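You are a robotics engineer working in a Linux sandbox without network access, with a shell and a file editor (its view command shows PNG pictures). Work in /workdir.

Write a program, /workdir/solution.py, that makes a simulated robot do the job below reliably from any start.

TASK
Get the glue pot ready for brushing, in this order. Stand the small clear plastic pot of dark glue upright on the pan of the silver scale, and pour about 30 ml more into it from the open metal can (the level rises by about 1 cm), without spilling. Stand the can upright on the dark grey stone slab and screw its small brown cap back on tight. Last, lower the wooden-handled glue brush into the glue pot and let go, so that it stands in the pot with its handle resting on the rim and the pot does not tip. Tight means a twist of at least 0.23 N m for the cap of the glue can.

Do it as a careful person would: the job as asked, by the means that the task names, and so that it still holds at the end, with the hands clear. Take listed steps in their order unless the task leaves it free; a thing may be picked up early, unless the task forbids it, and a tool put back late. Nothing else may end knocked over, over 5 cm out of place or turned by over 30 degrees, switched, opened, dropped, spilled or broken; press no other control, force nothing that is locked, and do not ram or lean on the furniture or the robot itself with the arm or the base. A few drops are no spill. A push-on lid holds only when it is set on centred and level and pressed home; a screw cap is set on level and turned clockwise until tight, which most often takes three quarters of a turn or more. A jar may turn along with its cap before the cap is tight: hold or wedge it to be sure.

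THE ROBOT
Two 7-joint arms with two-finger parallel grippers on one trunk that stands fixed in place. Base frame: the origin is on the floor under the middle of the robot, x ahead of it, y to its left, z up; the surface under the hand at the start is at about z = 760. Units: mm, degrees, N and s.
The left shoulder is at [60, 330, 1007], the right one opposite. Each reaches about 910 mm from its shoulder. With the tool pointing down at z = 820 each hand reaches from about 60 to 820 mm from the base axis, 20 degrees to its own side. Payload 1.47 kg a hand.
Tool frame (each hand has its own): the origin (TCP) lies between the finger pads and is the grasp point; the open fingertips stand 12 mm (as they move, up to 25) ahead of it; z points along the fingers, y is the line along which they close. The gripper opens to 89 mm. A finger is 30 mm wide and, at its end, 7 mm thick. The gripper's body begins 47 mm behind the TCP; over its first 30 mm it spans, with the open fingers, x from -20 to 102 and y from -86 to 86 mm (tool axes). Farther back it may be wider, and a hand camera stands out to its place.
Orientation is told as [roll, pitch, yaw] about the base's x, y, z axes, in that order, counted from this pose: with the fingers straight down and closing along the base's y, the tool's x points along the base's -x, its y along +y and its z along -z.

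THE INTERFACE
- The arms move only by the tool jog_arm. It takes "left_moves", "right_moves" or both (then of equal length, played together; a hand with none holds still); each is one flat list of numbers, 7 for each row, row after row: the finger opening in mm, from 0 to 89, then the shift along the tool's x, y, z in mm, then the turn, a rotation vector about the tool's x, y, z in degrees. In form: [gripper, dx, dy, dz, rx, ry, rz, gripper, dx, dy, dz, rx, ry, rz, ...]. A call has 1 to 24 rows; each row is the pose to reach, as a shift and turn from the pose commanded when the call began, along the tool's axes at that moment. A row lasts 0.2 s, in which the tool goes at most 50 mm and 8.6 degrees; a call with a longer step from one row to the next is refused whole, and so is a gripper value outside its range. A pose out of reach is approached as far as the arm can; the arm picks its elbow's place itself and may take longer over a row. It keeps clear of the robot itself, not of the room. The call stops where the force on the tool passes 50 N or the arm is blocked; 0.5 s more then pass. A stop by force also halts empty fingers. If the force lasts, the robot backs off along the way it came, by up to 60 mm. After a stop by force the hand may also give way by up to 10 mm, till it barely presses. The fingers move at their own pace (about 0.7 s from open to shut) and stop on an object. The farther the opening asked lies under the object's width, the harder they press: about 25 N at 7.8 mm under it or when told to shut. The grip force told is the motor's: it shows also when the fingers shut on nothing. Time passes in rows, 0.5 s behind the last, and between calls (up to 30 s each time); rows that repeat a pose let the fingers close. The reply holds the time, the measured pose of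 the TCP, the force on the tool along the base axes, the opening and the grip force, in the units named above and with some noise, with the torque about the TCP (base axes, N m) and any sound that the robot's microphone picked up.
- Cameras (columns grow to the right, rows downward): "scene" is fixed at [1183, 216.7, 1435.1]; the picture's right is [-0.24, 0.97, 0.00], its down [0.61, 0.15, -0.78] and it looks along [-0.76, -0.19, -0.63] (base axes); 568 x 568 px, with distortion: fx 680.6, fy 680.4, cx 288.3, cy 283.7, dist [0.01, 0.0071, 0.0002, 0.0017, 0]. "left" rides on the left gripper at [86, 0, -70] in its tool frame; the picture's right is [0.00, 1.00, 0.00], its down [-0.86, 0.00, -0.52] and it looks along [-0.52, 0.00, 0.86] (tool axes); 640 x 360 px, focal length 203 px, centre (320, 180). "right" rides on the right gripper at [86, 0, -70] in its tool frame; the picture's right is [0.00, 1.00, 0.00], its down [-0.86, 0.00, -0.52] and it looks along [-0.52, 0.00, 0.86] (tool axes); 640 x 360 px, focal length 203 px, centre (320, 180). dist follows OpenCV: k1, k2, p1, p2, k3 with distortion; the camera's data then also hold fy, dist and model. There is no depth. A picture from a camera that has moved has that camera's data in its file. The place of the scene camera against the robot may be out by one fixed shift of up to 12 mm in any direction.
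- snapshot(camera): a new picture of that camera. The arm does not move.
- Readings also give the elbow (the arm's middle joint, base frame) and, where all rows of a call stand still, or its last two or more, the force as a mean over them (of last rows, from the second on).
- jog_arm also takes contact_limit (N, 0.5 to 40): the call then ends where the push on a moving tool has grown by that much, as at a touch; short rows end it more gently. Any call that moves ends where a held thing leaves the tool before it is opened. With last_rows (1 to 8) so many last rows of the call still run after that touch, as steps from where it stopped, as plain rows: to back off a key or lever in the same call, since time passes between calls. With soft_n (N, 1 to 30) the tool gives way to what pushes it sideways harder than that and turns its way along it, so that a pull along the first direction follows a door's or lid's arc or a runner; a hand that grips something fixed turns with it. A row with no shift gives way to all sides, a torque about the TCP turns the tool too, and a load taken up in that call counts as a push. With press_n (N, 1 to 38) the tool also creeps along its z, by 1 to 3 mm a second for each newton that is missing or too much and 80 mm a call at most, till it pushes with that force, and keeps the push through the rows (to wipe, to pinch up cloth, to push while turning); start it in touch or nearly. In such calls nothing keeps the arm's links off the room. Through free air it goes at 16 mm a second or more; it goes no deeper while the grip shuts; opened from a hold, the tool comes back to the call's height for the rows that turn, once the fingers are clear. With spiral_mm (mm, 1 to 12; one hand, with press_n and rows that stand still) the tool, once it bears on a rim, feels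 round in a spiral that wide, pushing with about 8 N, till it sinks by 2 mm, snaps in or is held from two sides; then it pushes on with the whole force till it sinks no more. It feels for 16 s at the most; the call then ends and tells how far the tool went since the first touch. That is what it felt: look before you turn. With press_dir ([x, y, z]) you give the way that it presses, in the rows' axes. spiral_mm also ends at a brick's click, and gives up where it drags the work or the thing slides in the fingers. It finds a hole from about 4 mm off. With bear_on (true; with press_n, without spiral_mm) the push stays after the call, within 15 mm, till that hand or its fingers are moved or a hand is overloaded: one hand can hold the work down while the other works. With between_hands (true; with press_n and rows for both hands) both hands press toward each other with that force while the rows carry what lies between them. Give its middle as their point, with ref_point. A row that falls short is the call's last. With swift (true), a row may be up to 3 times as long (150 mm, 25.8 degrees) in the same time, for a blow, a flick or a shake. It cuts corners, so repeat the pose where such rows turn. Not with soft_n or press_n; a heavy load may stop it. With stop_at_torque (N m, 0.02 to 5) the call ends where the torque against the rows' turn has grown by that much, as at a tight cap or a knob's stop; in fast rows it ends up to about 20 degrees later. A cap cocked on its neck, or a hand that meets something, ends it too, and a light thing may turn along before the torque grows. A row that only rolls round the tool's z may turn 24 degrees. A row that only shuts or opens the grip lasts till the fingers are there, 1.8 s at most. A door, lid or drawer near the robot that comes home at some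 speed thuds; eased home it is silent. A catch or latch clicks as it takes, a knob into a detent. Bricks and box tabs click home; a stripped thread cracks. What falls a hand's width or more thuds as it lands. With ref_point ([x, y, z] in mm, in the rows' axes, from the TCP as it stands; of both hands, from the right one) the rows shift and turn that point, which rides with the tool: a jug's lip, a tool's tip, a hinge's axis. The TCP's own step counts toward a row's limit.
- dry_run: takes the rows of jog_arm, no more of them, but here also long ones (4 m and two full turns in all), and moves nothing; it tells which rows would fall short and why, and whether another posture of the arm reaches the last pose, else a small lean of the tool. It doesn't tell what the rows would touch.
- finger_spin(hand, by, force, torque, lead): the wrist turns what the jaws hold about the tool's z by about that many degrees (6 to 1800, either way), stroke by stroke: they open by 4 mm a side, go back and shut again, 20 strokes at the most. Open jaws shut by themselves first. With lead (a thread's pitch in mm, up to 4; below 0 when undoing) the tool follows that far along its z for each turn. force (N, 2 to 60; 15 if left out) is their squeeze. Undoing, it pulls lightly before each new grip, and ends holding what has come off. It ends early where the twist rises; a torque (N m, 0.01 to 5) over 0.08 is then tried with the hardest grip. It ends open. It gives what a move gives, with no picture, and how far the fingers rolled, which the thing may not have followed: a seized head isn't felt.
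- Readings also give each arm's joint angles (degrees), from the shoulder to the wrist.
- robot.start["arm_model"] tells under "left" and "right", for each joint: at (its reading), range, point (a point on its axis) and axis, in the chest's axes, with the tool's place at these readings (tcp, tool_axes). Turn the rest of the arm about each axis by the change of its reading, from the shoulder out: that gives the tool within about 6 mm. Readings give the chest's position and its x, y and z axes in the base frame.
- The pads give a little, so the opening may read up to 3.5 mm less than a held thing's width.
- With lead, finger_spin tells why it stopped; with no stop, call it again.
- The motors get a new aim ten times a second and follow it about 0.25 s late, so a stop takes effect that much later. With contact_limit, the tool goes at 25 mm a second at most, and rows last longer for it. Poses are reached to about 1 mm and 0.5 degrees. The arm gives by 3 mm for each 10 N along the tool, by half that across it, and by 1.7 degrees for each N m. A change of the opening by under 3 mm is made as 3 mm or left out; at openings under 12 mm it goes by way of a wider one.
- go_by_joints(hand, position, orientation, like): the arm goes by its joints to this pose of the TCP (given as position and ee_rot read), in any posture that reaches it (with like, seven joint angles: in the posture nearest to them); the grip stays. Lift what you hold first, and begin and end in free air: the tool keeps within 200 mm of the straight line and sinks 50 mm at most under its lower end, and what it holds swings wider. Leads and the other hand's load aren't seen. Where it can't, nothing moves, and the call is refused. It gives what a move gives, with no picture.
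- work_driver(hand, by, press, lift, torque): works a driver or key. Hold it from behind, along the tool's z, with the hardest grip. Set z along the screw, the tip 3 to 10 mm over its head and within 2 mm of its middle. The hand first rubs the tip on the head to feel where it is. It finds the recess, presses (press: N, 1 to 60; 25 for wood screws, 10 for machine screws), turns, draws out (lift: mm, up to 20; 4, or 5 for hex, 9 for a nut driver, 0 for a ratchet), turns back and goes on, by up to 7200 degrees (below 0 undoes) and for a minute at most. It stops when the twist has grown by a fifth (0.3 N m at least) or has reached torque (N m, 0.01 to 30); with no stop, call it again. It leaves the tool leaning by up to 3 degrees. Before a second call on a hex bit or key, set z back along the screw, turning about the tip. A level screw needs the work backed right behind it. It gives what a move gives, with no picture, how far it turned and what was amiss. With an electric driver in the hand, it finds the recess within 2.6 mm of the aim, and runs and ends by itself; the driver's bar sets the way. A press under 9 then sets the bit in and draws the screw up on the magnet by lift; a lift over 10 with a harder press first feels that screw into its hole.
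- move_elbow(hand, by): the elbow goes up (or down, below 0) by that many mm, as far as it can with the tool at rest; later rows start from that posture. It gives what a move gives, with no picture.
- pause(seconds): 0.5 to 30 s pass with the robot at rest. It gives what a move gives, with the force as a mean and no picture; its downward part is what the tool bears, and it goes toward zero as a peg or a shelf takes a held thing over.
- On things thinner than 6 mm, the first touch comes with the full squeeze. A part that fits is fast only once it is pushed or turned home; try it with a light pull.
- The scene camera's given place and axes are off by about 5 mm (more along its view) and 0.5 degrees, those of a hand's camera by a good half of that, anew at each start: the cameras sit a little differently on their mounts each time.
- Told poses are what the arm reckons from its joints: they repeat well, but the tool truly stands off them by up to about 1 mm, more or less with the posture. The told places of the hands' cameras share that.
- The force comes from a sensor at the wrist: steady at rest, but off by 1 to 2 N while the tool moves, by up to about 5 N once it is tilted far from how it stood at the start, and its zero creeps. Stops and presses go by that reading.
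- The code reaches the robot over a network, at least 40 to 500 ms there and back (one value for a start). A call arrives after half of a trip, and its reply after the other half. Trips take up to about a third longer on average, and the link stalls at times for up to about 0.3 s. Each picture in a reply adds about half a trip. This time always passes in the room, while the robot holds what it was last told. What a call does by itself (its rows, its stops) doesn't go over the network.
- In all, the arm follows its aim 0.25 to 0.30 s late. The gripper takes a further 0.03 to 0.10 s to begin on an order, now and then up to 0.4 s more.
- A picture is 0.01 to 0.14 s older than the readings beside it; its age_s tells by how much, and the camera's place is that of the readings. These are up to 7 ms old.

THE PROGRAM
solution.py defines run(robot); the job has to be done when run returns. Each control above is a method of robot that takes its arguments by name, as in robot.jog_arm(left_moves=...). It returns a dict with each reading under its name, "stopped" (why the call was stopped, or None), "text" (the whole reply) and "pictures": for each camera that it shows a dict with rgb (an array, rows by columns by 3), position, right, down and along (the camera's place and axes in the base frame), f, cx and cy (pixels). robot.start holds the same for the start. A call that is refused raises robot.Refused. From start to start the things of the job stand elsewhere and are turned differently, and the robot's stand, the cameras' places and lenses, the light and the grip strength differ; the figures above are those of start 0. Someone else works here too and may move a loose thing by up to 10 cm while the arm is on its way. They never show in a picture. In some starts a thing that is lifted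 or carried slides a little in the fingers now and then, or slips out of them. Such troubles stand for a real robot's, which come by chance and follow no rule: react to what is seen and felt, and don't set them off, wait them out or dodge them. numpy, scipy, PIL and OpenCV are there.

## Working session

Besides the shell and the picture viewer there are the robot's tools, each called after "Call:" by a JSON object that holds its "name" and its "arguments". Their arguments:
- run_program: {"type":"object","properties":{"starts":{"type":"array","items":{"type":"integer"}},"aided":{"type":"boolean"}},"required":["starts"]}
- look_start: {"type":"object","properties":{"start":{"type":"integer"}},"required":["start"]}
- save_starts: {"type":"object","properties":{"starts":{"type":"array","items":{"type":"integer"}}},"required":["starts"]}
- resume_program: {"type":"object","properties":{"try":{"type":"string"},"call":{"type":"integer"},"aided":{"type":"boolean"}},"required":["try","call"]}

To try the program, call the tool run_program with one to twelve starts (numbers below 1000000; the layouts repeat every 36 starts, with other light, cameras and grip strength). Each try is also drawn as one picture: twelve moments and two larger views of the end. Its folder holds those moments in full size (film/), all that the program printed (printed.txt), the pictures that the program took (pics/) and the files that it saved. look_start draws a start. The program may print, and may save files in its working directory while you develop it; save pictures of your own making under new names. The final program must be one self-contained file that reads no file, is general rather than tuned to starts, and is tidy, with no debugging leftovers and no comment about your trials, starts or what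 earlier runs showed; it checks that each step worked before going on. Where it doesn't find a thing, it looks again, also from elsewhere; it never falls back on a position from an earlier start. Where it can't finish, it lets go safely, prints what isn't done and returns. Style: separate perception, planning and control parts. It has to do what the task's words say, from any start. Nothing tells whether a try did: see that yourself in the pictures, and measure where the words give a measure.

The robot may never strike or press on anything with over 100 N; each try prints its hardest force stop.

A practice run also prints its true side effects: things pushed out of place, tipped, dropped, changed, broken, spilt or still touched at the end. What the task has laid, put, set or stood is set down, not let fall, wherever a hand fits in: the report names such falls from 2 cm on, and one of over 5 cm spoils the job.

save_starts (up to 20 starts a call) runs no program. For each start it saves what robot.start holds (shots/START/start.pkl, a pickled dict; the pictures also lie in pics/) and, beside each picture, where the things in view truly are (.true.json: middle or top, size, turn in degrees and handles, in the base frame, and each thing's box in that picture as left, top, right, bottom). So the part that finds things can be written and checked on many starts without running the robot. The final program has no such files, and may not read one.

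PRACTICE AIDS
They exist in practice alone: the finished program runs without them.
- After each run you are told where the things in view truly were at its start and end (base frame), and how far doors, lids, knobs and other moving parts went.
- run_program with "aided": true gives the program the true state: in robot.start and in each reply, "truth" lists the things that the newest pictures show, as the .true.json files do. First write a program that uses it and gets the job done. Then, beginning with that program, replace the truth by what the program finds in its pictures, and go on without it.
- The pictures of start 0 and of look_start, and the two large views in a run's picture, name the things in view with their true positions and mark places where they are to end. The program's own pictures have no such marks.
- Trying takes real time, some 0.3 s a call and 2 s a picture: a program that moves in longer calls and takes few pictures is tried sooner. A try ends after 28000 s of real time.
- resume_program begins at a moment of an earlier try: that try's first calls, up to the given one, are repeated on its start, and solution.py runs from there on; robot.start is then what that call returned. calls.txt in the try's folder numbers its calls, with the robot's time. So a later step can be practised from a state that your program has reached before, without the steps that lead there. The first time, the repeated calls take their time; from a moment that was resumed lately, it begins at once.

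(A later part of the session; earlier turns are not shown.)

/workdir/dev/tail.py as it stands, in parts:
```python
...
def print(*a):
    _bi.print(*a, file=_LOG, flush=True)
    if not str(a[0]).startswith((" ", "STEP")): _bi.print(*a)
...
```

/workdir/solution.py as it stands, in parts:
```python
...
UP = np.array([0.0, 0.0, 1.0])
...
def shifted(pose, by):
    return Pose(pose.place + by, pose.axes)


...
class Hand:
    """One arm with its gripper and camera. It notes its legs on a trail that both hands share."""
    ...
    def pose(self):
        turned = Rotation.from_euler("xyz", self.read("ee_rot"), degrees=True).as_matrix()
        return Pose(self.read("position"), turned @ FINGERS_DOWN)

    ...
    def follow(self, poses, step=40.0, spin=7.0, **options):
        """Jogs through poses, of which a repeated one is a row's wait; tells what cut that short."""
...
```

```bash
cd /workdir; cp solution.py /workdir/dev/final_030.py; cp -r src src_v030; ls runs/030_start97 runs/030_start97/film; python - <<'E'
from PIL import Image, ImageDraw
S=[97,98,99,100,101,102,103,104,105,106,107,123]
o=Image.new('RGB',(4*400,3*400))
for i,s in enumerate(S):
    im=Image.open(f'/workdir/runs/030_start{s}/film.png').convert('RGB')
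    import glob
    f=sorted(glob.glob(f'/workdir/runs/030_start{s}/film/*'))[-1]
    e=Image.open(f).convert('RGB'); w,h=e.size
    e=e.crop(((w-h)//2,0,(w+h)//2,h)).resize((400,400))
    ImageDraw.Draw(e).text((4,4),str(s),fill=(255,0,255))
    o.paste(e,((i%4)*400,(i//4)*400))
o.save('/tmp/ends12.png')
E
```

```text
runs/030_start97:
calls.txt
film
film.png
pics
printed.txt
solution.py

runs/030_start97/film:
00_0s.png
01_35s.png
02_64s.png
03_104s.png
04_146s.png
05_182s.png
06_257s.png
07_322s.png
08_445s.png
09_610s.png
10_678s.png
11_767s.png
```

View /tmp/ends12.png

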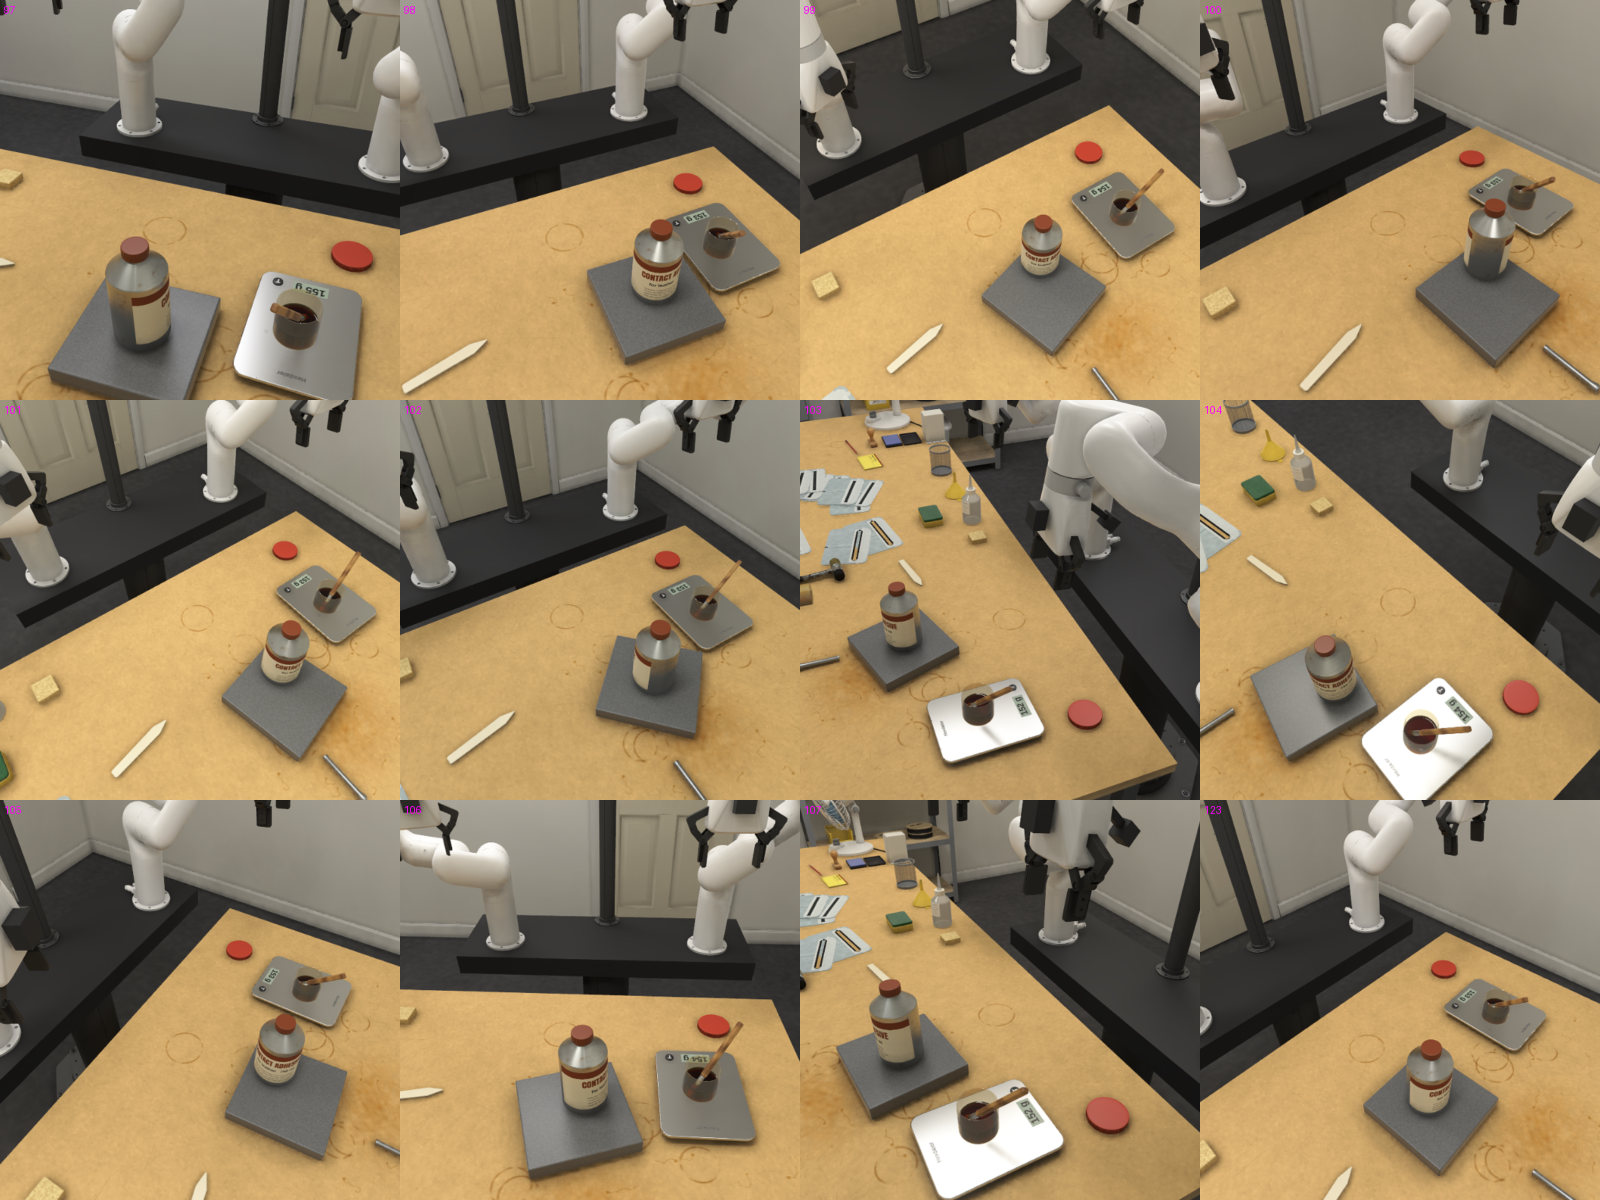

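View /workdir/runs/030_start97/film.png

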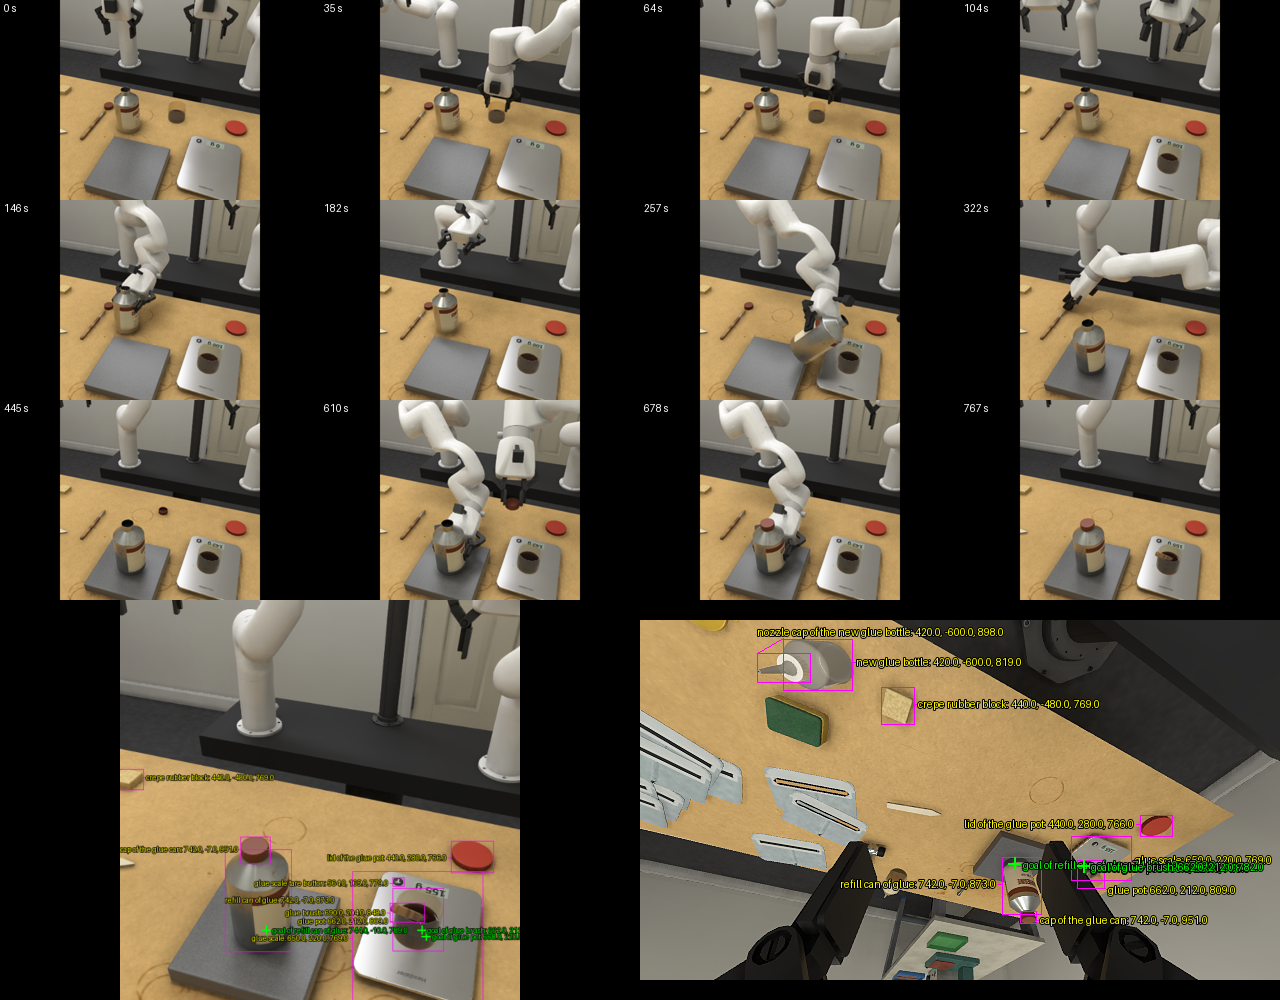

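```bash
cd /workdir; awk '{d=$2-p; p=$2; if (d>12 && $4=="jog_arm") print $0, d}' runs/030_start100/calls.txt; cp dev/final_030.py solution.py; cat >> solution.py <<'E'


def run(robot):
    readings = dict(robot.start)
    left = Hand(robot, "left", readings, [])
    left.opening = 0.0
    def truth(tag):
        o = robot.snapshot(camera="left")
        t = o.get("truth") or []
        t = t if isinstance(t, list) else t.get("things", [])
        print(tag, "tool", left.pose.place, readings["left_ee_rot"], readings["left_finger_gap"], [(x["name"][:6], x.get("centre"), x.get("tilt")) for x in t if x["name"].startswith(("cap of", "refill"))])
    truth("before")
    left.follow([shifted(left.aim, -25 * UP)], step=4, contact_limit=4); truth("touch")
    left.follow([left.aim] * 3, press_n=8, spiral_mm=4, press_dir=(-UP @ left.aim.axes).tolist()); truth("spiral")
    print([l for l in readings["text"].splitlines() if "left_" not in l and "right_" not in l])
E
```

```text
147 230.2 s jog_arm 17.3
```

Call:
{"name": "resume_program", "arguments": {"try": "030_start100", "call": 145, "aided": true}}

```text
start 100: the program ran to its end; ended at 224 s after 5 calls; force stops 0; side effects: glue can is still touched; glue can cap is still touched; picture: runs/031_start100/film.png
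truly, at the start (base frame, mm): glue pot middle [499.0, 31.0, 791.0], turned 53.0 degrees; glue scale pan top [668.0, 220.0, 778.0], turned -90.0 degrees; refill can of glue middle [539.0, -99.0, 843.0], turned -155.0 degrees; granite slab top [784.0, -78.0, 789.0], turned -90.0 degrees; glue brush middle [595.0, -230.0, 765.0], turned 90.0 degrees; glue pot top [499.0, 31.0, 764.0], turned 53.0 degrees; lid of the glue pot middle [440.0, 280.0, 766.0], turned 90.0 degrees; cap of the glue can middle [480.0, -230.0, 767.0], turned 90.0 degrees; glue scale tare button middle [564.0, 165.0, 779.0], slid to -0.0 (shut 0.0, open 2.0)
truly, at the end (base frame, mm): glue pot middle [659.0, 207.0, 809.0], turned 32.0 degrees; glue scale pan top [668.0, 220.0, 778.0], turned -90.0 degrees; refill can of glue middle [737.0, -34.0, 873.0], turned -149.0 degrees; granite slab top [784.0, -78.0, 789.0], turned -90.0 degrees; glue brush middle [686.0, -232.0, 765.0], turned 90.0 degrees; glue pot top [659.0, 207.0, 782.0], turned 32.0 degrees; cap of the glue can middle [737.0, -34.0, 954.0], turned 119.0 degrees; granite slab middle [784.0, -78.0, 775.0], turned -90.0 degrees; steel star stamp middle [970.0, -81.0, 767.0], turned 90.0 degrees; glue scale tare button middle [564.0, 165.0, 779.0], slid to -0.0 (shut 0.0, open 2.0); glue scale middle [650.0, 220.0, 769.0], turned -90.0 degrees; blunt bone folder middle [680.0, -371.0, 763.0], turned 102.0 degrees; used glue bottle middle [1018.0, -338.0, 788.0], turned -94.0 degrees
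truly, parts that move: glue scale tare button slides from 0 (shut) to 2 (open) mm: -0 at the start, -0 to -0 on the way, -0 at the end
before tool [732.7 -33.5 996. ] [0.2, 42.1, -170.9] 36.8 [('refill', [737.0, -34.0, 873.0], 0), ('cap of', [737.0, -33.0, 973.0], 0)]
touch tool [732.6 -33.7 986.6] [0.2, 42.1, -171.0] 36.8 [('refill', [737.0, -34.0, 873.0], 0), ('cap of', [737.0, -33.0, 964.0], 0)]
spiral tool [732.9 -34.7 977. ] [0.1, 42.4, -171.2] 36.8 [('refill', [737.0, -34.0, 873.0], 0), ('cap of', [737.0, -34.0, 954.0], 0)]
['t: 224.2', "left joints allow a turn about the tool's z of: [250.0, -100.0]", 'the left tool went since the first touch: [0.3, -1.4, -9.6]', 'chest position: [0.0, 0.1, 1007.0]', 'chest axes: [[1.0, 0.0, 0.0], [0.0, 1.0, 0.0], [0.0, 0.0, 1.0]]', 'stopped in row 3 (left hand): it sank and bears again, or is held from two sides; the commanded pose is now the measured one']
```

```bash
cd /workdir; cp dev/final_030.py solution.py
```

```text
(no output)
```

```bash
cd /workdir; cmp solution.py runs/030_start97/solution.py && echo same
```

```text
same
```

Call:
{"name": "run_program", "arguments": {"starts": [108,1045,2210,3391,4508,5677,6842,7919,8024,9157,31416,271828]}}

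```text
start 108: the program ran to its end; ended at 352 s after 213 calls; force stops 0; side effects: none; picture: runs/032_start108/film.png
truly, at the start (base frame, mm): glue pot middle [437.0, 177.0, 791.0], turned -174.0 degrees; glue scale pan top [618.0, 270.0, 778.0], turned -90.0 degrees; refill can of glue middle [471.0, -72.0, 843.0], turned -92.0 degrees; granite slab top [711.0, 21.0, 789.0], turned 45.0 degrees; glue brush middle [545.0, -180.0, 765.0], turned 90.0 degrees; glue pot top [437.0, 177.0, 764.0], turned -174.0 degrees; cap of the glue can middle [430.0, -180.0, 767.0], turned 90.0 degrees; lid of the glue pot middle [390.0, 330.0, 766.0], turned 90.0 degrees; glue scale tare button middle [514.0, 215.0, 779.0], slid to -0.0 (shut 0.0, open 2.0)
truly, at the end (base frame, mm): glue pot middle [614.0, 256.0, 809.0], turned -174.0 degrees; glue scale pan top [618.0, 270.0, 778.0], turned -90.0 degrees; refill can of glue middle [710.0, 20.0, 873.0], turned -95.0 degrees; glue brush middle [641.0, 250.0, 849.0], turned 144.0 degrees; glue pot top [614.0, 256.0, 782.0], turned -174.0 degrees; nozzle cap of the new glue bottle middle [370.0, -550.0, 898.0], turned 90.0 degrees; crepe rubber block middle [390.0, -430.0, 769.0], turned 90.0 degrees; new glue bottle middle [370.0, -550.0, 819.0], turned 90.0 degrees; glue scale tare button middle [514.0, 215.0, 779.0], slid to -0.0 (shut 0.0, open 2.0); cap of the glue can middle [710.0, 20.0, 951.0], turned -129.0 degrees; glue scale middle [600.0, 270.0, 769.0], turned -90.0 degrees; lid of the glue pot middle [390.0, 330.0, 766.0], turned 90.0 degrees; sponge middle [500.0, -600.0, 776.0]; blunt bone folder middle [630.0, -320.0, 763.0], turned 102.0 degrees
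truly, parts that move: glue scale tare button slides from 0 (shut) to 2 (open) mm: -0 at the start, -0 to -0 on the way, -0 at the end
Done: the pot has had 32 ml of glue.

start 1045: the program ran to its end; ended at 368 s after 227 calls; force stops 0; side effects: none; picture: runs/032_start1045/film.png
truly, at the start (base frame, mm): glue pot middle [477.0, 114.0, 791.0], turned 164.0 degrees; glue scale pan top [668.0, 220.0, 778.0], turned -90.0 degrees; refill can of glue middle [559.0, -71.0, 843.0], turned 103.0 degrees; granite slab top [774.0, -73.0, 789.0], turned 158.0 degrees; glue brush middle [595.0, -230.0, 765.0], turned 90.0 degrees; glue pot top [477.0, 114.0, 764.0], turned 164.0 degrees; cap of the glue can middle [480.0, -230.0, 767.0], turned 90.0 degrees; lid of the glue pot middle [440.0, 280.0, 766.0], turned 90.0 degrees; glue scale tare button middle [564.0, 165.0, 779.0], slid to -0.0 (shut 0.0, open 2.0)
truly, at the end (base frame, mm): glue pot middle [663.0, 209.0, 809.0], turned 164.0 degrees; glue scale pan top [668.0, 220.0, 778.0], turned -90.0 degrees; refill can of glue middle [736.0, -35.0, 873.0], turned 109.0 degrees; granite slab top [774.0, -73.0, 789.0], turned 158.0 degrees; glue brush middle [691.0, 202.0, 848.0], turned 145.0 degrees; glue pot top [663.0, 209.0, 782.0], turned 164.0 degrees; nozzle cap of the new glue bottle middle [420.0, -600.0, 898.0], turned 90.0 degrees; crepe rubber block middle [440.0, -480.0, 769.0], turned 90.0 degrees; lid of the glue pot middle [440.0, 280.0, 766.0], turned 90.0 degrees; glue scale tare button middle [564.0, 165.0, 779.0], slid to -0.0 (shut 0.0, open 2.0); new glue bottle middle [420.0, -600.0, 819.0], turned 90.0 degrees; glue scale middle [650.0, 220.0, 769.0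], turned -90.0 degrees; cap of the glue can middle [736.0, -35.0, 951.0], turned -143.0 degrees
truly, parts that move: glue scale tare button slides from 0 (shut) to 2 (open) mm: -0 at the start, -0 to -0 on the way, -0 at the end
Done: the pot has had 30 ml of glue.

start 2210: the program ran to its end; ended at 330 s after 225 calls; force stops 0; side effects: none; picture: runs/032_start2210/film.png
truly, at the start (base frame, mm): glue pot middle [531.0, 227.0, 791.0], turned 146.0 degrees; glue scale pan top [718.0, 270.0, 778.0], turned -90.0 degrees; refill can of glue middle [587.0, 33.0, 843.0], turned -89.0 degrees; granite slab top [827.0, 11.0, 789.0], turned 89.0 degrees; glue brush middle [645.0, -180.0, 765.0], turned 90.0 degrees; glue pot top [531.0, 227.0, 764.0], turned 146.0 degrees; cap of the glue can middle [530.0, -180.0, 767.0], turned 90.0 degrees; lid of the glue pot middle [490.0, 330.0, 766.0], turned 90.0 degrees; glue scale tare button middle [614.0, 215.0, 779.0], slid to -0.0 (shut 0.0, open 2.0); glue scale middle [700.0, 270.0, 769.0], turned -90.0 degrees
truly, at the end (base frame, mm): glue pot middle [712.0, 256.0, 809.0], turned 146.0 degrees; refill can of glue middle [775.0, 26.0, 873.0], turned -95.0 degrees; granite slab top [827.0, 11.0, 789.0], turned 89.0 degrees; glue brush middle [735.0, 241.0, 848.0], turned 92.0 degrees; glue pot top [712.0, 256.0, 782.0], turned 146.0 degrees; nozzle cap of the new glue bottle middle [470.0, -550.0, 898.0], turned 90.0 degrees; new glue bottle middle [470.0, -550.0, 819.0], turned 90.0 degrees; crepe rubber block middle [490.0, -430.0, 769.0], turned 90.0 degrees; lid of the glue pot middle [490.0, 330.0, 766.0], turned 90.0 degrees; glue scale tare button middle [614.0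, 215.0, 779.0], slid to -0.0 (shut 0.0, open 2.0); cap of the glue can middle [775.0, 26.0, 951.0], turned -142.0 degrees; glue scale middle [700.0, 270.0, 769.0], turned -90.0 degrees
truly, parts that move: glue scale tare button slides from 0 (shut) to 2 (open) mm: -0 at the start, -0 to -0 on the way, -0 at the end
Done: the pot has had 29 ml of glue.

start 3391: the program ran to its end; ended at 395 s after 227 calls; force stops 0; side effects: none; picture: runs/032_start3391/film.png
truly, at the start (base frame, mm): glue pot middle [461.0, 87.0, 791.0], turned -13.0 degrees; glue scale pan top [668.0, 220.0, 778.0], turned -90.0 degrees; refill can of glue middle [497.0, -50.0, 843.0], turned 41.0 degrees; granite slab top [745.0, -26.0, 789.0], turned 139.0 degrees; glue brush middle [595.0, -230.0, 765.0], turned 90.0 degrees; glue pot top [461.0, 87.0, 764.0], turned -13.0 degrees; lid of the glue pot middle [440.0, 280.0, 766.0], turned 90.0 degrees; glue scale tare button middle [564.0, 165.0, 779.0], slid to -0.0 (shut 0.0, open 2.0); cap of the glue can middle [480.0, -230.0, 767.0], turned 90.0 degrees
truly, at the end (base frame, mm): glue pot middle [662.0, 208.0, 809.0], turned 33.0 degrees; glue scale pan top [668.0, 220.0, 778.0], turned -90.0 degrees; refill can of glue middle [731.0, -25.0, 873.0], turned 52.0 degrees; glue brush middle [687.0, 194.0, 847.0], turned 149.0 degrees; glue pot top [662.0, 208.0, 782.0], turned 33.0 degrees; nozzle cap of the new glue bottle middle [420.0, -600.0, 898.0], turned 90.0 degrees; crepe rubber block middle [440.0, -480.0, 769.0], turned 90.0 degrees; lid of the glue pot middle [440.0, 280.0, 766.0], turned 90.0 degrees; glue scale tare button middle [564.0, 165.0, 779.0], slid to -0.0 (shut 0.0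, open 2.0); new glue bottle middle [420.0, -600.0, 819.0], turned 90.0 degrees; glue scale middle [650.0, 220.0, 769.0], turned -90.0 degrees; cap of the glue can middle [731.0, -25.0, 951.0], turned -150.0 degrees
truly, parts that move: glue scale tare button slides from 0 (shut) to 2 (open) mm: -0 at the start, -0 to -0 on the way, -0 at the end
Done: the pot has had 32 ml of glue.

start 4508: the program ran to its end; ended at 435 s after 264 calls; force stops 0; side effects: none; picture: runs/032_start4508/film.png
truly, at the start (base frame, mm): glue pot middle [467.0, 115.0, 791.0], turned -174.0 degrees; glue scale pan top [668.0, 220.0, 778.0], turned -90.0 degrees; refill can of glue middle [546.0, -26.0, 843.0], turned 92.0 degrees; granite slab top [776.0, -31.0, 789.0], turned -17.0 degrees; glue brush middle [595.0, -230.0, 765.0], turned 90.0 degrees; glue pot top [467.0, 115.0, 764.0], turned -174.0 degrees; lid of the glue pot middle [440.0, 280.0, 766.0], turned 90.0 degrees; glue scale tare button middle [564.0, 165.0, 779.0], slid to -0.0 (shut 0.0, open 2.0); cap of the glue can middle [480.0, -230.0, 767.0], turned 90.0 degrees; glue scale middle [650.0, 220.0, 769.0], turned -90.0 degrees
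truly, at the end (base frame, mm): glue pot middle [659.0, 208.0, 809.0], turned -177.0 degrees; glue scale pan top [668.0, 220.0, 778.0], turned -90.0 degrees; refill can of glue middle [739.0, -11.0, 873.0], turned 100.0 degrees; granite slab top [776.0, -31.0, 789.0], turned -17.0 degrees; glue brush middle [666.0, 236.0, 849.0], turned 129.0 degrees; glue pot top [659.0, 208.0, 782.0], turned -177.0 degrees; nozzle cap of the new glue bottle middle [420.0, -600.0, 898.0], turned 90.0 degrees; crepe rubber block middle [440.0, -480.0, 769.0], turned 90.0 degrees; lid of the glue pot middle [440.0, 280.0, 766.0], turned 90.0 degrees; glue scale tare button middle [564.0, 165.0, 779.0], slid to -0.0 (shut 0.0, open 2.0); new glue bottle middle [420.0, -600.0, 819.0], turned 90.0 degrees; cap of the glue can middle [739.0, -11.0, 951.0], turned -95.0 degrees; glue scale middle [650.0, 220.0, 769.0], turned -90.0 degrees
truly, parts that move: glue scale tare button slides from 0 (shut) to 2 (open) mm: -0 at the start, -0 to -0 on the way, -0 at the end
Setback: the cap has left the fingers.
Setback: the robot refused a move: it found no way there; nothing moved.
Done: the pot has had 30 ml of glue.

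start 5677: the program ran to its end; ended at 385 s after 221 calls; force stops 0; side effects: none; picture: runs/032_start5677/film.png
truly, at the start (base frame, mm): glue pot middle [456.0, 55.0, 791.0], turned -141.0 degrees; glue scale pan top [668.0, 220.0, 778.0], turned -90.0 degrees; refill can of glue middle [557.0, -104.0, 843.0], turned -138.0 degrees; granite slab top [744.0, -10.0, 789.0], turned -88.0 degrees; glue brush middle [595.0, -230.0, 765.0], turned 90.0 degrees; glue pot top [456.0, 55.0, 764.0], turned -141.0 degrees; cap of the glue can middle [480.0, -230.0, 767.0], turned 90.0 degrees; lid of the glue pot middle [440.0, 280.0, 766.0], turned 90.0 degrees; glue scale tare button middle [564.0, 165.0, 779.0], slid to -0.0 (shut 0.0, open 2.0); glue scale middle [650.0, 220.0, 769.0], turned -90.0 degrees; crepe rubber block middle [440.0, -480.0, 769.0], turned 90.0 degrees; blunt bone folder middle [680.0, -370.0, 763.0], turned 102.0 degrees
truly, at the end (base frame, mm): glue pot middle [663.0, 213.0, 809.0], turned -141.0 degrees; glue scale pan top [668.0, 220.0, 778.0], turned -90.0 degrees; refill can of glue middle [738.0, -8.0, 873.0], turned -130.0 degrees; glue brush middle [690.0, 206.0, 848.0], turned 136.0 degrees; glue pot top [663.0, 213.0, 782.0], turned -141.0 degrees; nozzle cap of the new glue bottle middle [420.0, -600.0, 898.0], turned 90.0 degrees; crepe rubber block middle [440.0, -480.0, 769.0], turned 90.0 degrees; lid of the glue pot middle [440.0, 280.0, 766.0], turned 90.0 degrees; glue scale tare button middle [564.0, 165.0, 779.0], slid to -0.0 (shut 0.0, open 2.0); new glue bottle middle [420.0, -600.0, 819.0], turned 90.0 degrees; cap of the glue can middle [738.0, -8.0, 951.0], turned -139.0 degrees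; glue scale middle [650.0, 220.0, 769.0], turned -90.0 degrees
truly, parts that move: glue scale tare button slides from 0 (shut) to 2 (open) mm: -0 at the start, -0 to -0 on the way, -0 at the end
Done: the pot has had 31 ml of glue.

start 6842: the program ran to its end; ended at 335 s after 218 calls; force stops 0; side effects: none; picture: runs/032_start6842/film.png
truly, at the start (base frame, mm): glue pot middle [414.0, 140.0, 791.0], turned -2.0 degrees; glue scale pan top [618.0, 220.0, 778.0], turned -90.0 degrees; refill can of glue middle [513.0, -82.0, 843.0], turned -48.0 degrees; granite slab top [714.0, -55.0, 789.0], turned 100.0 degrees; glue brush middle [545.0, -230.0, 765.0], turned 90.0 degrees; glue pot top [414.0, 140.0, 764.0], turned -2.0 degrees; glue scale tare button middle [514.0, 165.0, 779.0], slid to -0.0 (shut 0.0, open 2.0); lid of the glue pot middle [390.0, 280.0, 766.0], turned 90.0 degrees; glue scale middle [600.0, 220.0, 769.0], turned -90.0 degrees; cap of the glue can middle [430.0, -230.0, 767.0], turned 90.0 degrees
truly, at the end (base frame, mm): glue pot middle [615.0, 207.0, 809.0], turned 0.0 degrees; glue scale pan top [618.0, 220.0, 778.0], turned -90.0 degrees; refill can of glue middle [707.0, -50.0, 873.0], turned -42.0 degrees; glue brush middle [641.0, 195.0, 847.0], turned 156.0 degrees; glue pot top [615.0, 207.0, 782.0], turned 0.0 degrees; nozzle cap of the new glue bottle middle [370.0, -600.0, 898.0], turned 90.0 degrees; crepe rubber block middle [390.0, -480.0, 769.0], turned 90.0 degrees; glue scale tare button middle [514.0, 165.0, 779.0], slid to -0.0 (shut 0.0, open 2.0); lid of the glue pot middle [390.0, 280.0, 766.0], turned 90.0 degrees; new glue bottle middle [370.0, -600.0, 819.0],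 turned 90.0 degrees; glue scale middle [600.0, 220.0, 769.0], turned -90.0 degrees; cap of the glue can middle [707.0, -50.0, 951.0], turned -129.0 degrees; blunt bone folder middle [630.0, -370.0, 763.0], turned 102.0 degrees
truly, parts that move: glue scale tare button slides from 0 (shut) to 2 (open) mm: -0 at the start, -0 to -0 on the way, -0 at the end
Done: the pot has had 30 ml of glue.

start 7919: the program ran to its end; ended at 334 s after 214 calls; force stops 0; side effects: none; picture: runs/032_start7919/film.png
truly, at the start (base frame, mm): glue pot middle [414.0, 160.0, 791.0], turned 17.0 degrees; glue scale pan top [618.0, 270.0, 778.0], turned -90.0 degrees; refill can of glue middle [467.0, -22.0, 843.0], turned 66.0 degrees; granite slab top [677.0, 34.0, 789.0], turned 97.0 degrees; glue brush middle [545.0, -180.0, 765.0], turned 90.0 degrees; glue pot top [414.0, 160.0, 764.0], turned 17.0 degrees; glue scale tare button middle [514.0, 215.0, 779.0], slid to -0.0 (shut 0.0, open 2.0); lid of the glue pot middle [390.0, 330.0, 766.0], turned 90.0 degrees; cap of the glue can middle [430.0, -180.0, 767.0], turned 90.0 degrees; glue scale middle [600.0, 270.0, 769.0], turned -90.0 degrees
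truly, at the end (base frame, mm): glue pot middle [620.0, 256.0, 809.0], turned 16.0 degrees; glue scale pan top [618.0, 270.0, 778.0], turned -90.0 degrees; refill can of glue middle [674.0, 33.0, 873.0], turned 64.0 degrees; glue brush middle [650.0, 257.0, 847.0], turned 90.0 degrees; glue pot top [620.0, 256.0, 782.0], turned 16.0 degrees; nozzle cap of the new glue bottle middle [370.0, -550.0, 898.0], turned 90.0 degrees; cap of the glue can middle [674.0, 33.0, 951.0], turned -103.0 degrees; crepe rubber block middle [390.0, -430.0, 769.0], turned 90.0 degrees; new glue bottle middle [370.0, -550.0, 819.0], turned 90.0 degrees; glue scale tare button middle [514.0, 215.0, 779.0], slid to -0.0 (shut 0.0, open 2.0); glue scale middle [600.0, 270.0, 769.0], turned -90.0 degrees; lid of the glue pot middle [390.0, 330.0, 766.0], turned 90.0 degrees; sponge middle [500.0, -600.0, 776.0]; blunt bone folder middle [630.0, -320.0, 763.0], turned 102.0 degrees
truly, parts that move: glue scale tare button slides from 0 (shut) to 2 (open) mm: -0 at the start, -0 to -0 on the way, -0 at the end
Done: the pot has had 29 ml of glue.

start 8024: the program ran to its end; ended at 474 s after 285 calls; force stops 0; side effects: none; picture: runs/032_start8024/film.png
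truly, at the start (base frame, mm): glue pot middle [566.0, 81.0, 791.0], turned 85.0 degrees; glue scale pan top [718.0, 220.0, 778.0], turned -90.0 degrees; refill can of glue middle [589.0, -49.0, 843.0], turned 145.0 degrees; granite slab top [823.0, -3.0, 789.0], turned 172.0 degrees; glue brush middle [645.0, -230.0, 765.0], turned 90.0 degrees; glue pot top [566.0, 81.0, 764.0], turned 85.0 degrees; cap of the glue can middle [530.0, -230.0, 767.0], turned 90.0 degrees; lid of the glue pot middle [490.0, 280.0, 766.0], turned 90.0 degrees; crepe rubber block middle [490.0, -480.0, 769.0], turned 90.0 degrees; glue scale tare button middle [614.0, 165.0, 779.0], slid to -0.0 (shut 0.0, open 2.0); nozzle cap of the new glue bottle middle [470.0, -600.0, 898.0], turned 90.0 degrees
truly, at the end (base frame, mm): glue pot middle [705.0, 211.0, 809.0], turned 57.0 degrees; glue scale pan top [718.0, 220.0, 778.0], turned -90.0 degrees; refill can of glue middle [774.0, 17.0, 873.0], turned 158.0 degrees; granite slab top [823.0, -3.0, 789.0], turned 172.0 degrees; glue brush middle [687.0, 234.0, 847.0], turned 124.0 degrees; glue pot top [705.0, 211.0, 782.0], turned 57.0 degrees; nozzle cap of the new glue bottle middle [470.0, -600.0, 898.0], turned 90.0 degrees; lid of the glue pot middle [490.0, 280.0, 766.0], turned 90.0 degrees; crepe rubber block middle [490.0, -480.0, 769.0], turned 90.0 degrees; new glue bottle middle [470.0, -600.0, 819.0], turned 90.0 degrees; glue scale tare button middle [614.0, 165.0, 779.0], slid to -0.0 (shut 0.0, open 2.0); cap of the glue can middle [774.0, 17.0, 951.0], turned -140.0 degrees; glue scale middle [700.0, 220.0, 769.0], turned -90.0 degrees
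truly, parts that move: glue scale tare button slides from 0 (shut) to 2 (open) mm: -0 at the start, -0 to -0 on the way, -0 at the end
Setback: the can is not where it was.
Setback: the robot refused a move: it found no way there; nothing moved.
Done: the pot has had 32 ml of glue.

start 9157: the program ran to its end; ended at 419 s after 256 calls; force stops 0; side effects: none; picture: runs/032_start9157/film.png
truly, at the start (base frame, mm): glue pot middle [410.0, 35.0, 791.0], turned 7.0 degrees; glue scale pan top [618.0, 170.0, 778.0], turned -90.0 degrees; refill can of glue middle [512.0, -67.0, 843.0], turned 8.0 degrees; granite slab top [859.0, -1.0, 789.0], turned 92.0 degrees; glue brush middle [545.0, -280.0, 765.0], turned 90.0 degrees; glue pot top [410.0, 35.0, 764.0], turned 7.0 degrees; cap of the glue can middle [430.0, -280.0, 767.0], turned 90.0 degrees; glue scale tare button middle [514.0, 115.0, 779.0], slid to -0.0 (shut 0.0, open 2.0); lid of the glue pot middle [390.0, 230.0, 766.0], turned 90.0 degrees; glue scale middle [600.0, 170.0, 769.0], turned -90.0 degrees; crepe rubber block middle [390.0, -530.0, 769.0], turned 90.0 degrees; blunt bone folder middle [630.0, -420.0, 763.0], turned 102.0 degrees
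truly, at the end (base frame, mm): glue pot middle [628.0, 160.0, 809.0], turned 10.0 degrees; glue scale pan top [618.0, 170.0, 778.0], turned -90.0 degrees; refill can of glue middle [809.0, 26.0, 873.0], turned 24.0 degrees; granite slab top [859.0, -1.0, 789.0], turned 92.0 degrees; glue brush middle [653.0, 144.0, 848.0], turned 151.0 degrees; glue pot top [628.0, 160.0, 782.0], turned 10.0 degrees; lid of the glue pot middle [390.0, 230.0, 766.0], turned 90.0 degrees; crepe rubber block middle [390.0, -530.0, 769.0], turned 90.0 degrees; glue scale tare button middle [514.0, 115.0, 779.0], slid to -0.0 (shut 0.0, open 2.0); glue scale middle [600.0, 170.0, 769.0], turned -90.0 degrees; new glue bottle middle [370.0, -650.0, 819.0], turned 90.0 degrees; cap of the glue can middle [809.0, 26.0, 951.0], turned -108.0 degrees
truly, parts that move: glue scale tare button slides from 0 (shut) to 2 (open) mm: -0 at the start, -0 to -0 on the way, -0 at the end
Setback: the cap has left the fingers.
Done: the pot has had 30 ml of glue.

start 31416: the program ran to its end; ended at 1259 s after 672 calls; force stops 0; side effects: none; picture: runs/032_start31416/film.png
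truly, at the start (base frame, mm): glue pot middle [359.0, 122.0, 791.0], turned 135.0 degrees; glue scale pan top [568.0, 220.0, 778.0], turned -90.0 degrees; refill can of glue middle [500.0, -33.0, 843.0], turned 162.0 degrees; granite slab top [829.0, 113.0, 789.0], turned 173.0 degrees; glue brush middle [495.0, -230.0, 765.0], turned 90.0 degrees; glue pot top [359.0, 122.0, 764.0], turned 135.0 degrees; cap of the glue can middle [380.0, -230.0, 767.0], turned 90.0 degrees; glue scale tare button middle [464.0, 165.0, 779.0], slid to -0.0 (shut 0.0, open 2.0); lid of the glue pot middle [340.0, 280.0, 766.0], turned 90.0 degrees; glue scale middle [550.0, 220.0, 769.0], turned -90.0 degrees
truly, at the end (base frame, mm): glue pot middle [555.0, 246.0, 809.0], turned 178.0 degrees; glue scale pan top [568.0, 220.0, 778.0], turned -90.0 degrees; refill can of glue middle [770.0, 73.0, 873.0], turned 158.0 degrees; granite slab top [829.0, 113.0, 789.0], turned 173.0 degrees; glue brush middle [549.0, 274.0, 848.0], turned 102.0 degrees; glue pot top [555.0, 246.0, 782.0], turned 178.0 degrees; nozzle cap of the new glue bottle middle [320.0, -600.0, 898.0], turned 90.0 degrees; crepe rubber block middle [340.0, -480.0, 769.0], turned 90.0 degrees; glue scale tare button middle [464.0, 165.0, 779.0], slid to -0.0 (shut 0.0, open 2.0); glue scale middle [550.0, 220.0, 769.0], turned -90.0 degrees; cap of the glue can middle [770.0, 73.0, 951.0], turned -84.0 degrees; new glue bottle middle [320.0, -600.0, 819.0], turned 90.0 degrees; lid of the glue pot middle [340.0, 280.0, 766.0], turned 90.0 degrees; blunt bone folder middle [580.0, -370.0, 763.0], turned 102.0 degrees
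truly, parts that move: glue scale tare button slides from 0 (shut) to 2 (open) mm: -0 at the start, -0 to -0 on the way, -0 at the end
Setback: the can is not where it was.
Setback: the can is not where it was.
Setback: the can is not where it was.
Setback: the can is not where it was.
Setback: the can is not where it was.
Setback: the can is not where it was.
Setback: the can is not where it was.
Setback: the can is not where it was.
Setback: the cap hasn't gone over the neck.
While clearing the hands: the left hand didn't get there: it fell short.
Done: the pot has had 29 ml of glue.

start 271828: the program ran to its end; ended at 371 s after 213 calls; force stops 0; side effects: none; picture: runs/032_start271828/film.png
truly, at the start (base frame, mm): glue pot middle [499.0, 31.0, 791.0], turned 53.0 degrees; glue scale pan top [668.0, 220.0, 778.0], turned -90.0 degrees; refill can of glue middle [539.0, -99.0, 843.0], turned -155.0 degrees; granite slab top [784.0, -78.0, 789.0], turned -90.0 degrees; glue brush middle [595.0, -230.0, 765.0], turned 90.0 degrees; glue pot top [499.0, 31.0, 764.0], turned 53.0 degrees; cap of the glue can middle [480.0, -230.0, 767.0], turned 90.0 degrees; glue scale tare button middle [564.0, 165.0, 779.0], slid to -0.0 (shut 0.0, open 2.0); lid of the glue pot middle [440.0, 280.0, 766.0], turned 90.0 degrees; crepe rubber block middle [440.0, -480.0, 769.0], turned 90.0 degrees; blunt bone folder middle [680.0, -371.0, 763.0], turned 102.0 degrees; glue scale middle [650.0, 220.0, 769.0], turned -90.0 degrees
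truly, at the end (base frame, mm): glue pot middle [661.0, 210.0, 809.0], turned 33.0 degrees; glue scale pan top [668.0, 220.0, 778.0], turned -90.0 degrees; refill can of glue middle [737.0, -31.0, 873.0], turned -138.0 degrees; granite slab top [784.0, -78.0, 789.0], turned -90.0 degrees; glue brush middle [659.0, 239.0, 848.0], turned 97.0 degrees; glue pot top [661.0, 210.0, 782.0], turned 33.0 degrees; nozzle cap of the new glue bottle middle [420.0, -600.0, 898.0], turned 90.0 degrees; crepe rubber block middle [440.0, -480.0, 769.0], turned 90.0 degrees; lid of the glue pot middle [440.0, 280.0, 766.0], turned 90.0 degrees; glue scale tare button middle [564.0, 165.0, 779.0], slid to -0.0 (shut 0.0, open 2.0); new glue bottle middle [420.0, -600.0, 819.0], turned 90.0 degrees; glue scale middle [650.0, 220.0, 769.0], turned -90.0 degrees; cap of the glue can middle [737.0, -31.0, 951.0], turned -170.0 degrees
truly, parts that move: glue scale tare button slides from 0 (shut) to 2 (open) mm: -0 at the start, -0 to -0 on the way, -0 at the end
Done: the pot has had 31 ml of glue.
```

```bash
cd /workdir; cmp solution.py dev/final_030.py && echo same; ls runs | tail -30; ls runs/032_start31416; ls runs/032_start31416/film; wc -l solution.py src/*.py
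```

```text
same
029_start92
029_start93
029_start94
029_start95
029_start96
030_start100
030_start101
030_start102
030_start103
030_start104
030_start105
030_start106
030_start107
030_start123
030_start97
030_start98
030_start99
031_start100
032_start1045
032_start108
032_start2210
032_start271828
032_start31416
032_start3391
032_start4508
032_start5677
032_start6842
032_start7919
032_start8024
032_start9157
calls.txt
film
film.png
pics
printed.txt
solution.py
00_0s.png
01_38s.png
02_90s.png
03_130s.png
04_210s.png
05_291s.png
06_446s.png
07_619s.png
08_767s.png
09_900s.png
10_1115s.png
11_1259s.png
  1636 solution.py
   119 src/p0_head.py
   401 src/p1_perception.py
   475 src/p2_planning.py
   639 src/p3_control.py
  3270 total
```

```bash
cd /workdir; cat runs/032_start31416/printed.txt; echo; cat src/p0_head.py
```

```text
Setback: the can is not where it was.
Setback: the can is not where it was.
Setback: the can is not where it was.
Setback: the can is not where it was.
Setback: the can is not where it was.
Setback: the can is not where it was.
Setback: the can is not where it was.
Setback: the can is not where it was.
Setback: the cap hasn't gone over the neck.
While clearing the hands: the left hand didn't get there: it fell short.
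Done: the pot has had 29 ml of glue.

"""Gets the glue pot ready for brushing.

The pot goes on the scale and is topped up from the can, by the scale's display. The can goes on
the slab and is capped. The brush is stood in the pot. Units: mm, degrees, N, g and s.
"""
import contextlib
import itertools
import warnings
from collections import namedtuple
from dataclasses import dataclass
from functools import partial

import cv2
import numpy as np
from scipy.ndimage import map_coordinates
from scipy.spatial.transform import Rotation

# ======================================================================================
# Sizes and geometry
# ======================================================================================

TABLE = 760.0
POT_RADIUS, POT_HEIGHT = 34.0, 62.0
CAN_RADIUS, CAN_HEIGHT, NECK_RADIUS = 43.0, 166.0, 16.0
CAP_RADIUS, CAP_HEIGHT, CAP_SEAT = 18.5, 15.0, 154.0  # its seat is over the can's foot
BRUSH_LENGTH, BRUSH_RADIUS = 170.0, 5.5
BRUSH_TIP = np.array([-31.0, 0.0, BRUSH_RADIUS])  # from under the ferrule, x toward the handle
SLAB_HALF, SLAB_TOP = (100.0, 100.0), TABLE + 30
SCALE_HALF, PAN_HALF, PAN_TOP = (110.0, 85.0), (70.0, 70.0), TABLE + 18
PAN_MIDDLE, DISPLAY_MIDDLE, TARE_BUTTON = (18, 0, 18), (-86, 0, 18.5), (-86, -55, 0)
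GLUE_DENSITY = 1.2  # g/ml

UP = np.array([0.0, 0.0, 1.0])
FINGERS_DOWN = np.diag([-1.0, 1.0, -1.0])
CAMERA_IN_TOOL = np.array([86.0, 0.0, -70.0])

Pose = namedtuple("Pose", "place axes")
"""A place (..., 3) and a rotation matrix (..., 3, 3); leading dimensions list alternatives."""


def vector(*parts):
    return np.stack(np.broadcast_arrays(*parts), -1).astype(float)


def heading(azimuth):
    return vector(np.cos(np.radians(azimuth)), np.sin(np.radians(azimuth)), 0)


def azimuth_of(direction):
    return np.degrees(np.arctan2(direction[..., 1], direction[..., 0]))


def turn(axis, degrees):
    rotvec = np.asarray(axis, float) * np.radians(degrees)[..., None]
    return Rotation.from_rotvec(rotvec.reshape(-1, 3)).as_matrix().reshape(rotvec.shape + (3,))


def turn_between(axes, other):
    """The rotation vector, along the first axes, that turns them into the others."""
    return Rotation.from_matrix(inverse(axes) @ other).as_rotvec(degrees=True)


def inverse(axes):
    return np.swapaxes(axes, -1, -2)


def rotate(axes, direction):
    return (axes @ np.asarray(direction, float)[..., None])[..., 0]


def point_of(pose, local):
    return pose.place + rotate(pose.axes, local)


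def upright(place, azimuth):
    return Pose(place, turn(UP, azimuth))


def shifted(pose, by):
    return Pose(pose.place + by, pose.axes)


def tool_axes(azimuth, tilt, roll=0.0):
    """Fingers tilted from straight down toward an azimuth; at roll 0 the camera is on top."""
    return turn(UP, azimuth) @ turn([0, -1, 0], tilt) @ FINGERS_DOWN @ turn(UP, roll + 180.0)


def carrying(thing, in_tool):
    """The tool pose that brings a held thing, which sits at in_tool, to the pose thing."""
    axes = thing.axes @ inverse(in_tool.axes)
    return Pose(thing.place - rotate(axes, in_tool.place), axes)


def seen_from(tool, thing):
    return Pose(rotate(inverse(tool.axes), thing.place - tool.place),
                inverse(tool.axes) @ thing.axes)


def composed(tool, in_tool):
    return Pose(point_of(tool, in_tool.place), tool.axes @ in_tool.axes)


def at_height(place, height):
    return vector(place[..., 0], place[..., 1], height)


def spacing(a, b):
    """Level distance between two places."""
    return np.linalg.norm((a - b)[..., :2], axis=-1)


def grid(*ranges):
    return np.stack(np.meshgrid(*ranges, indexing="ij"), -1).reshape(-1, len(ranges))


def ramp(value, zero, one):
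    return np.clip((value - zero) / (one - zero), 0, 1)
```

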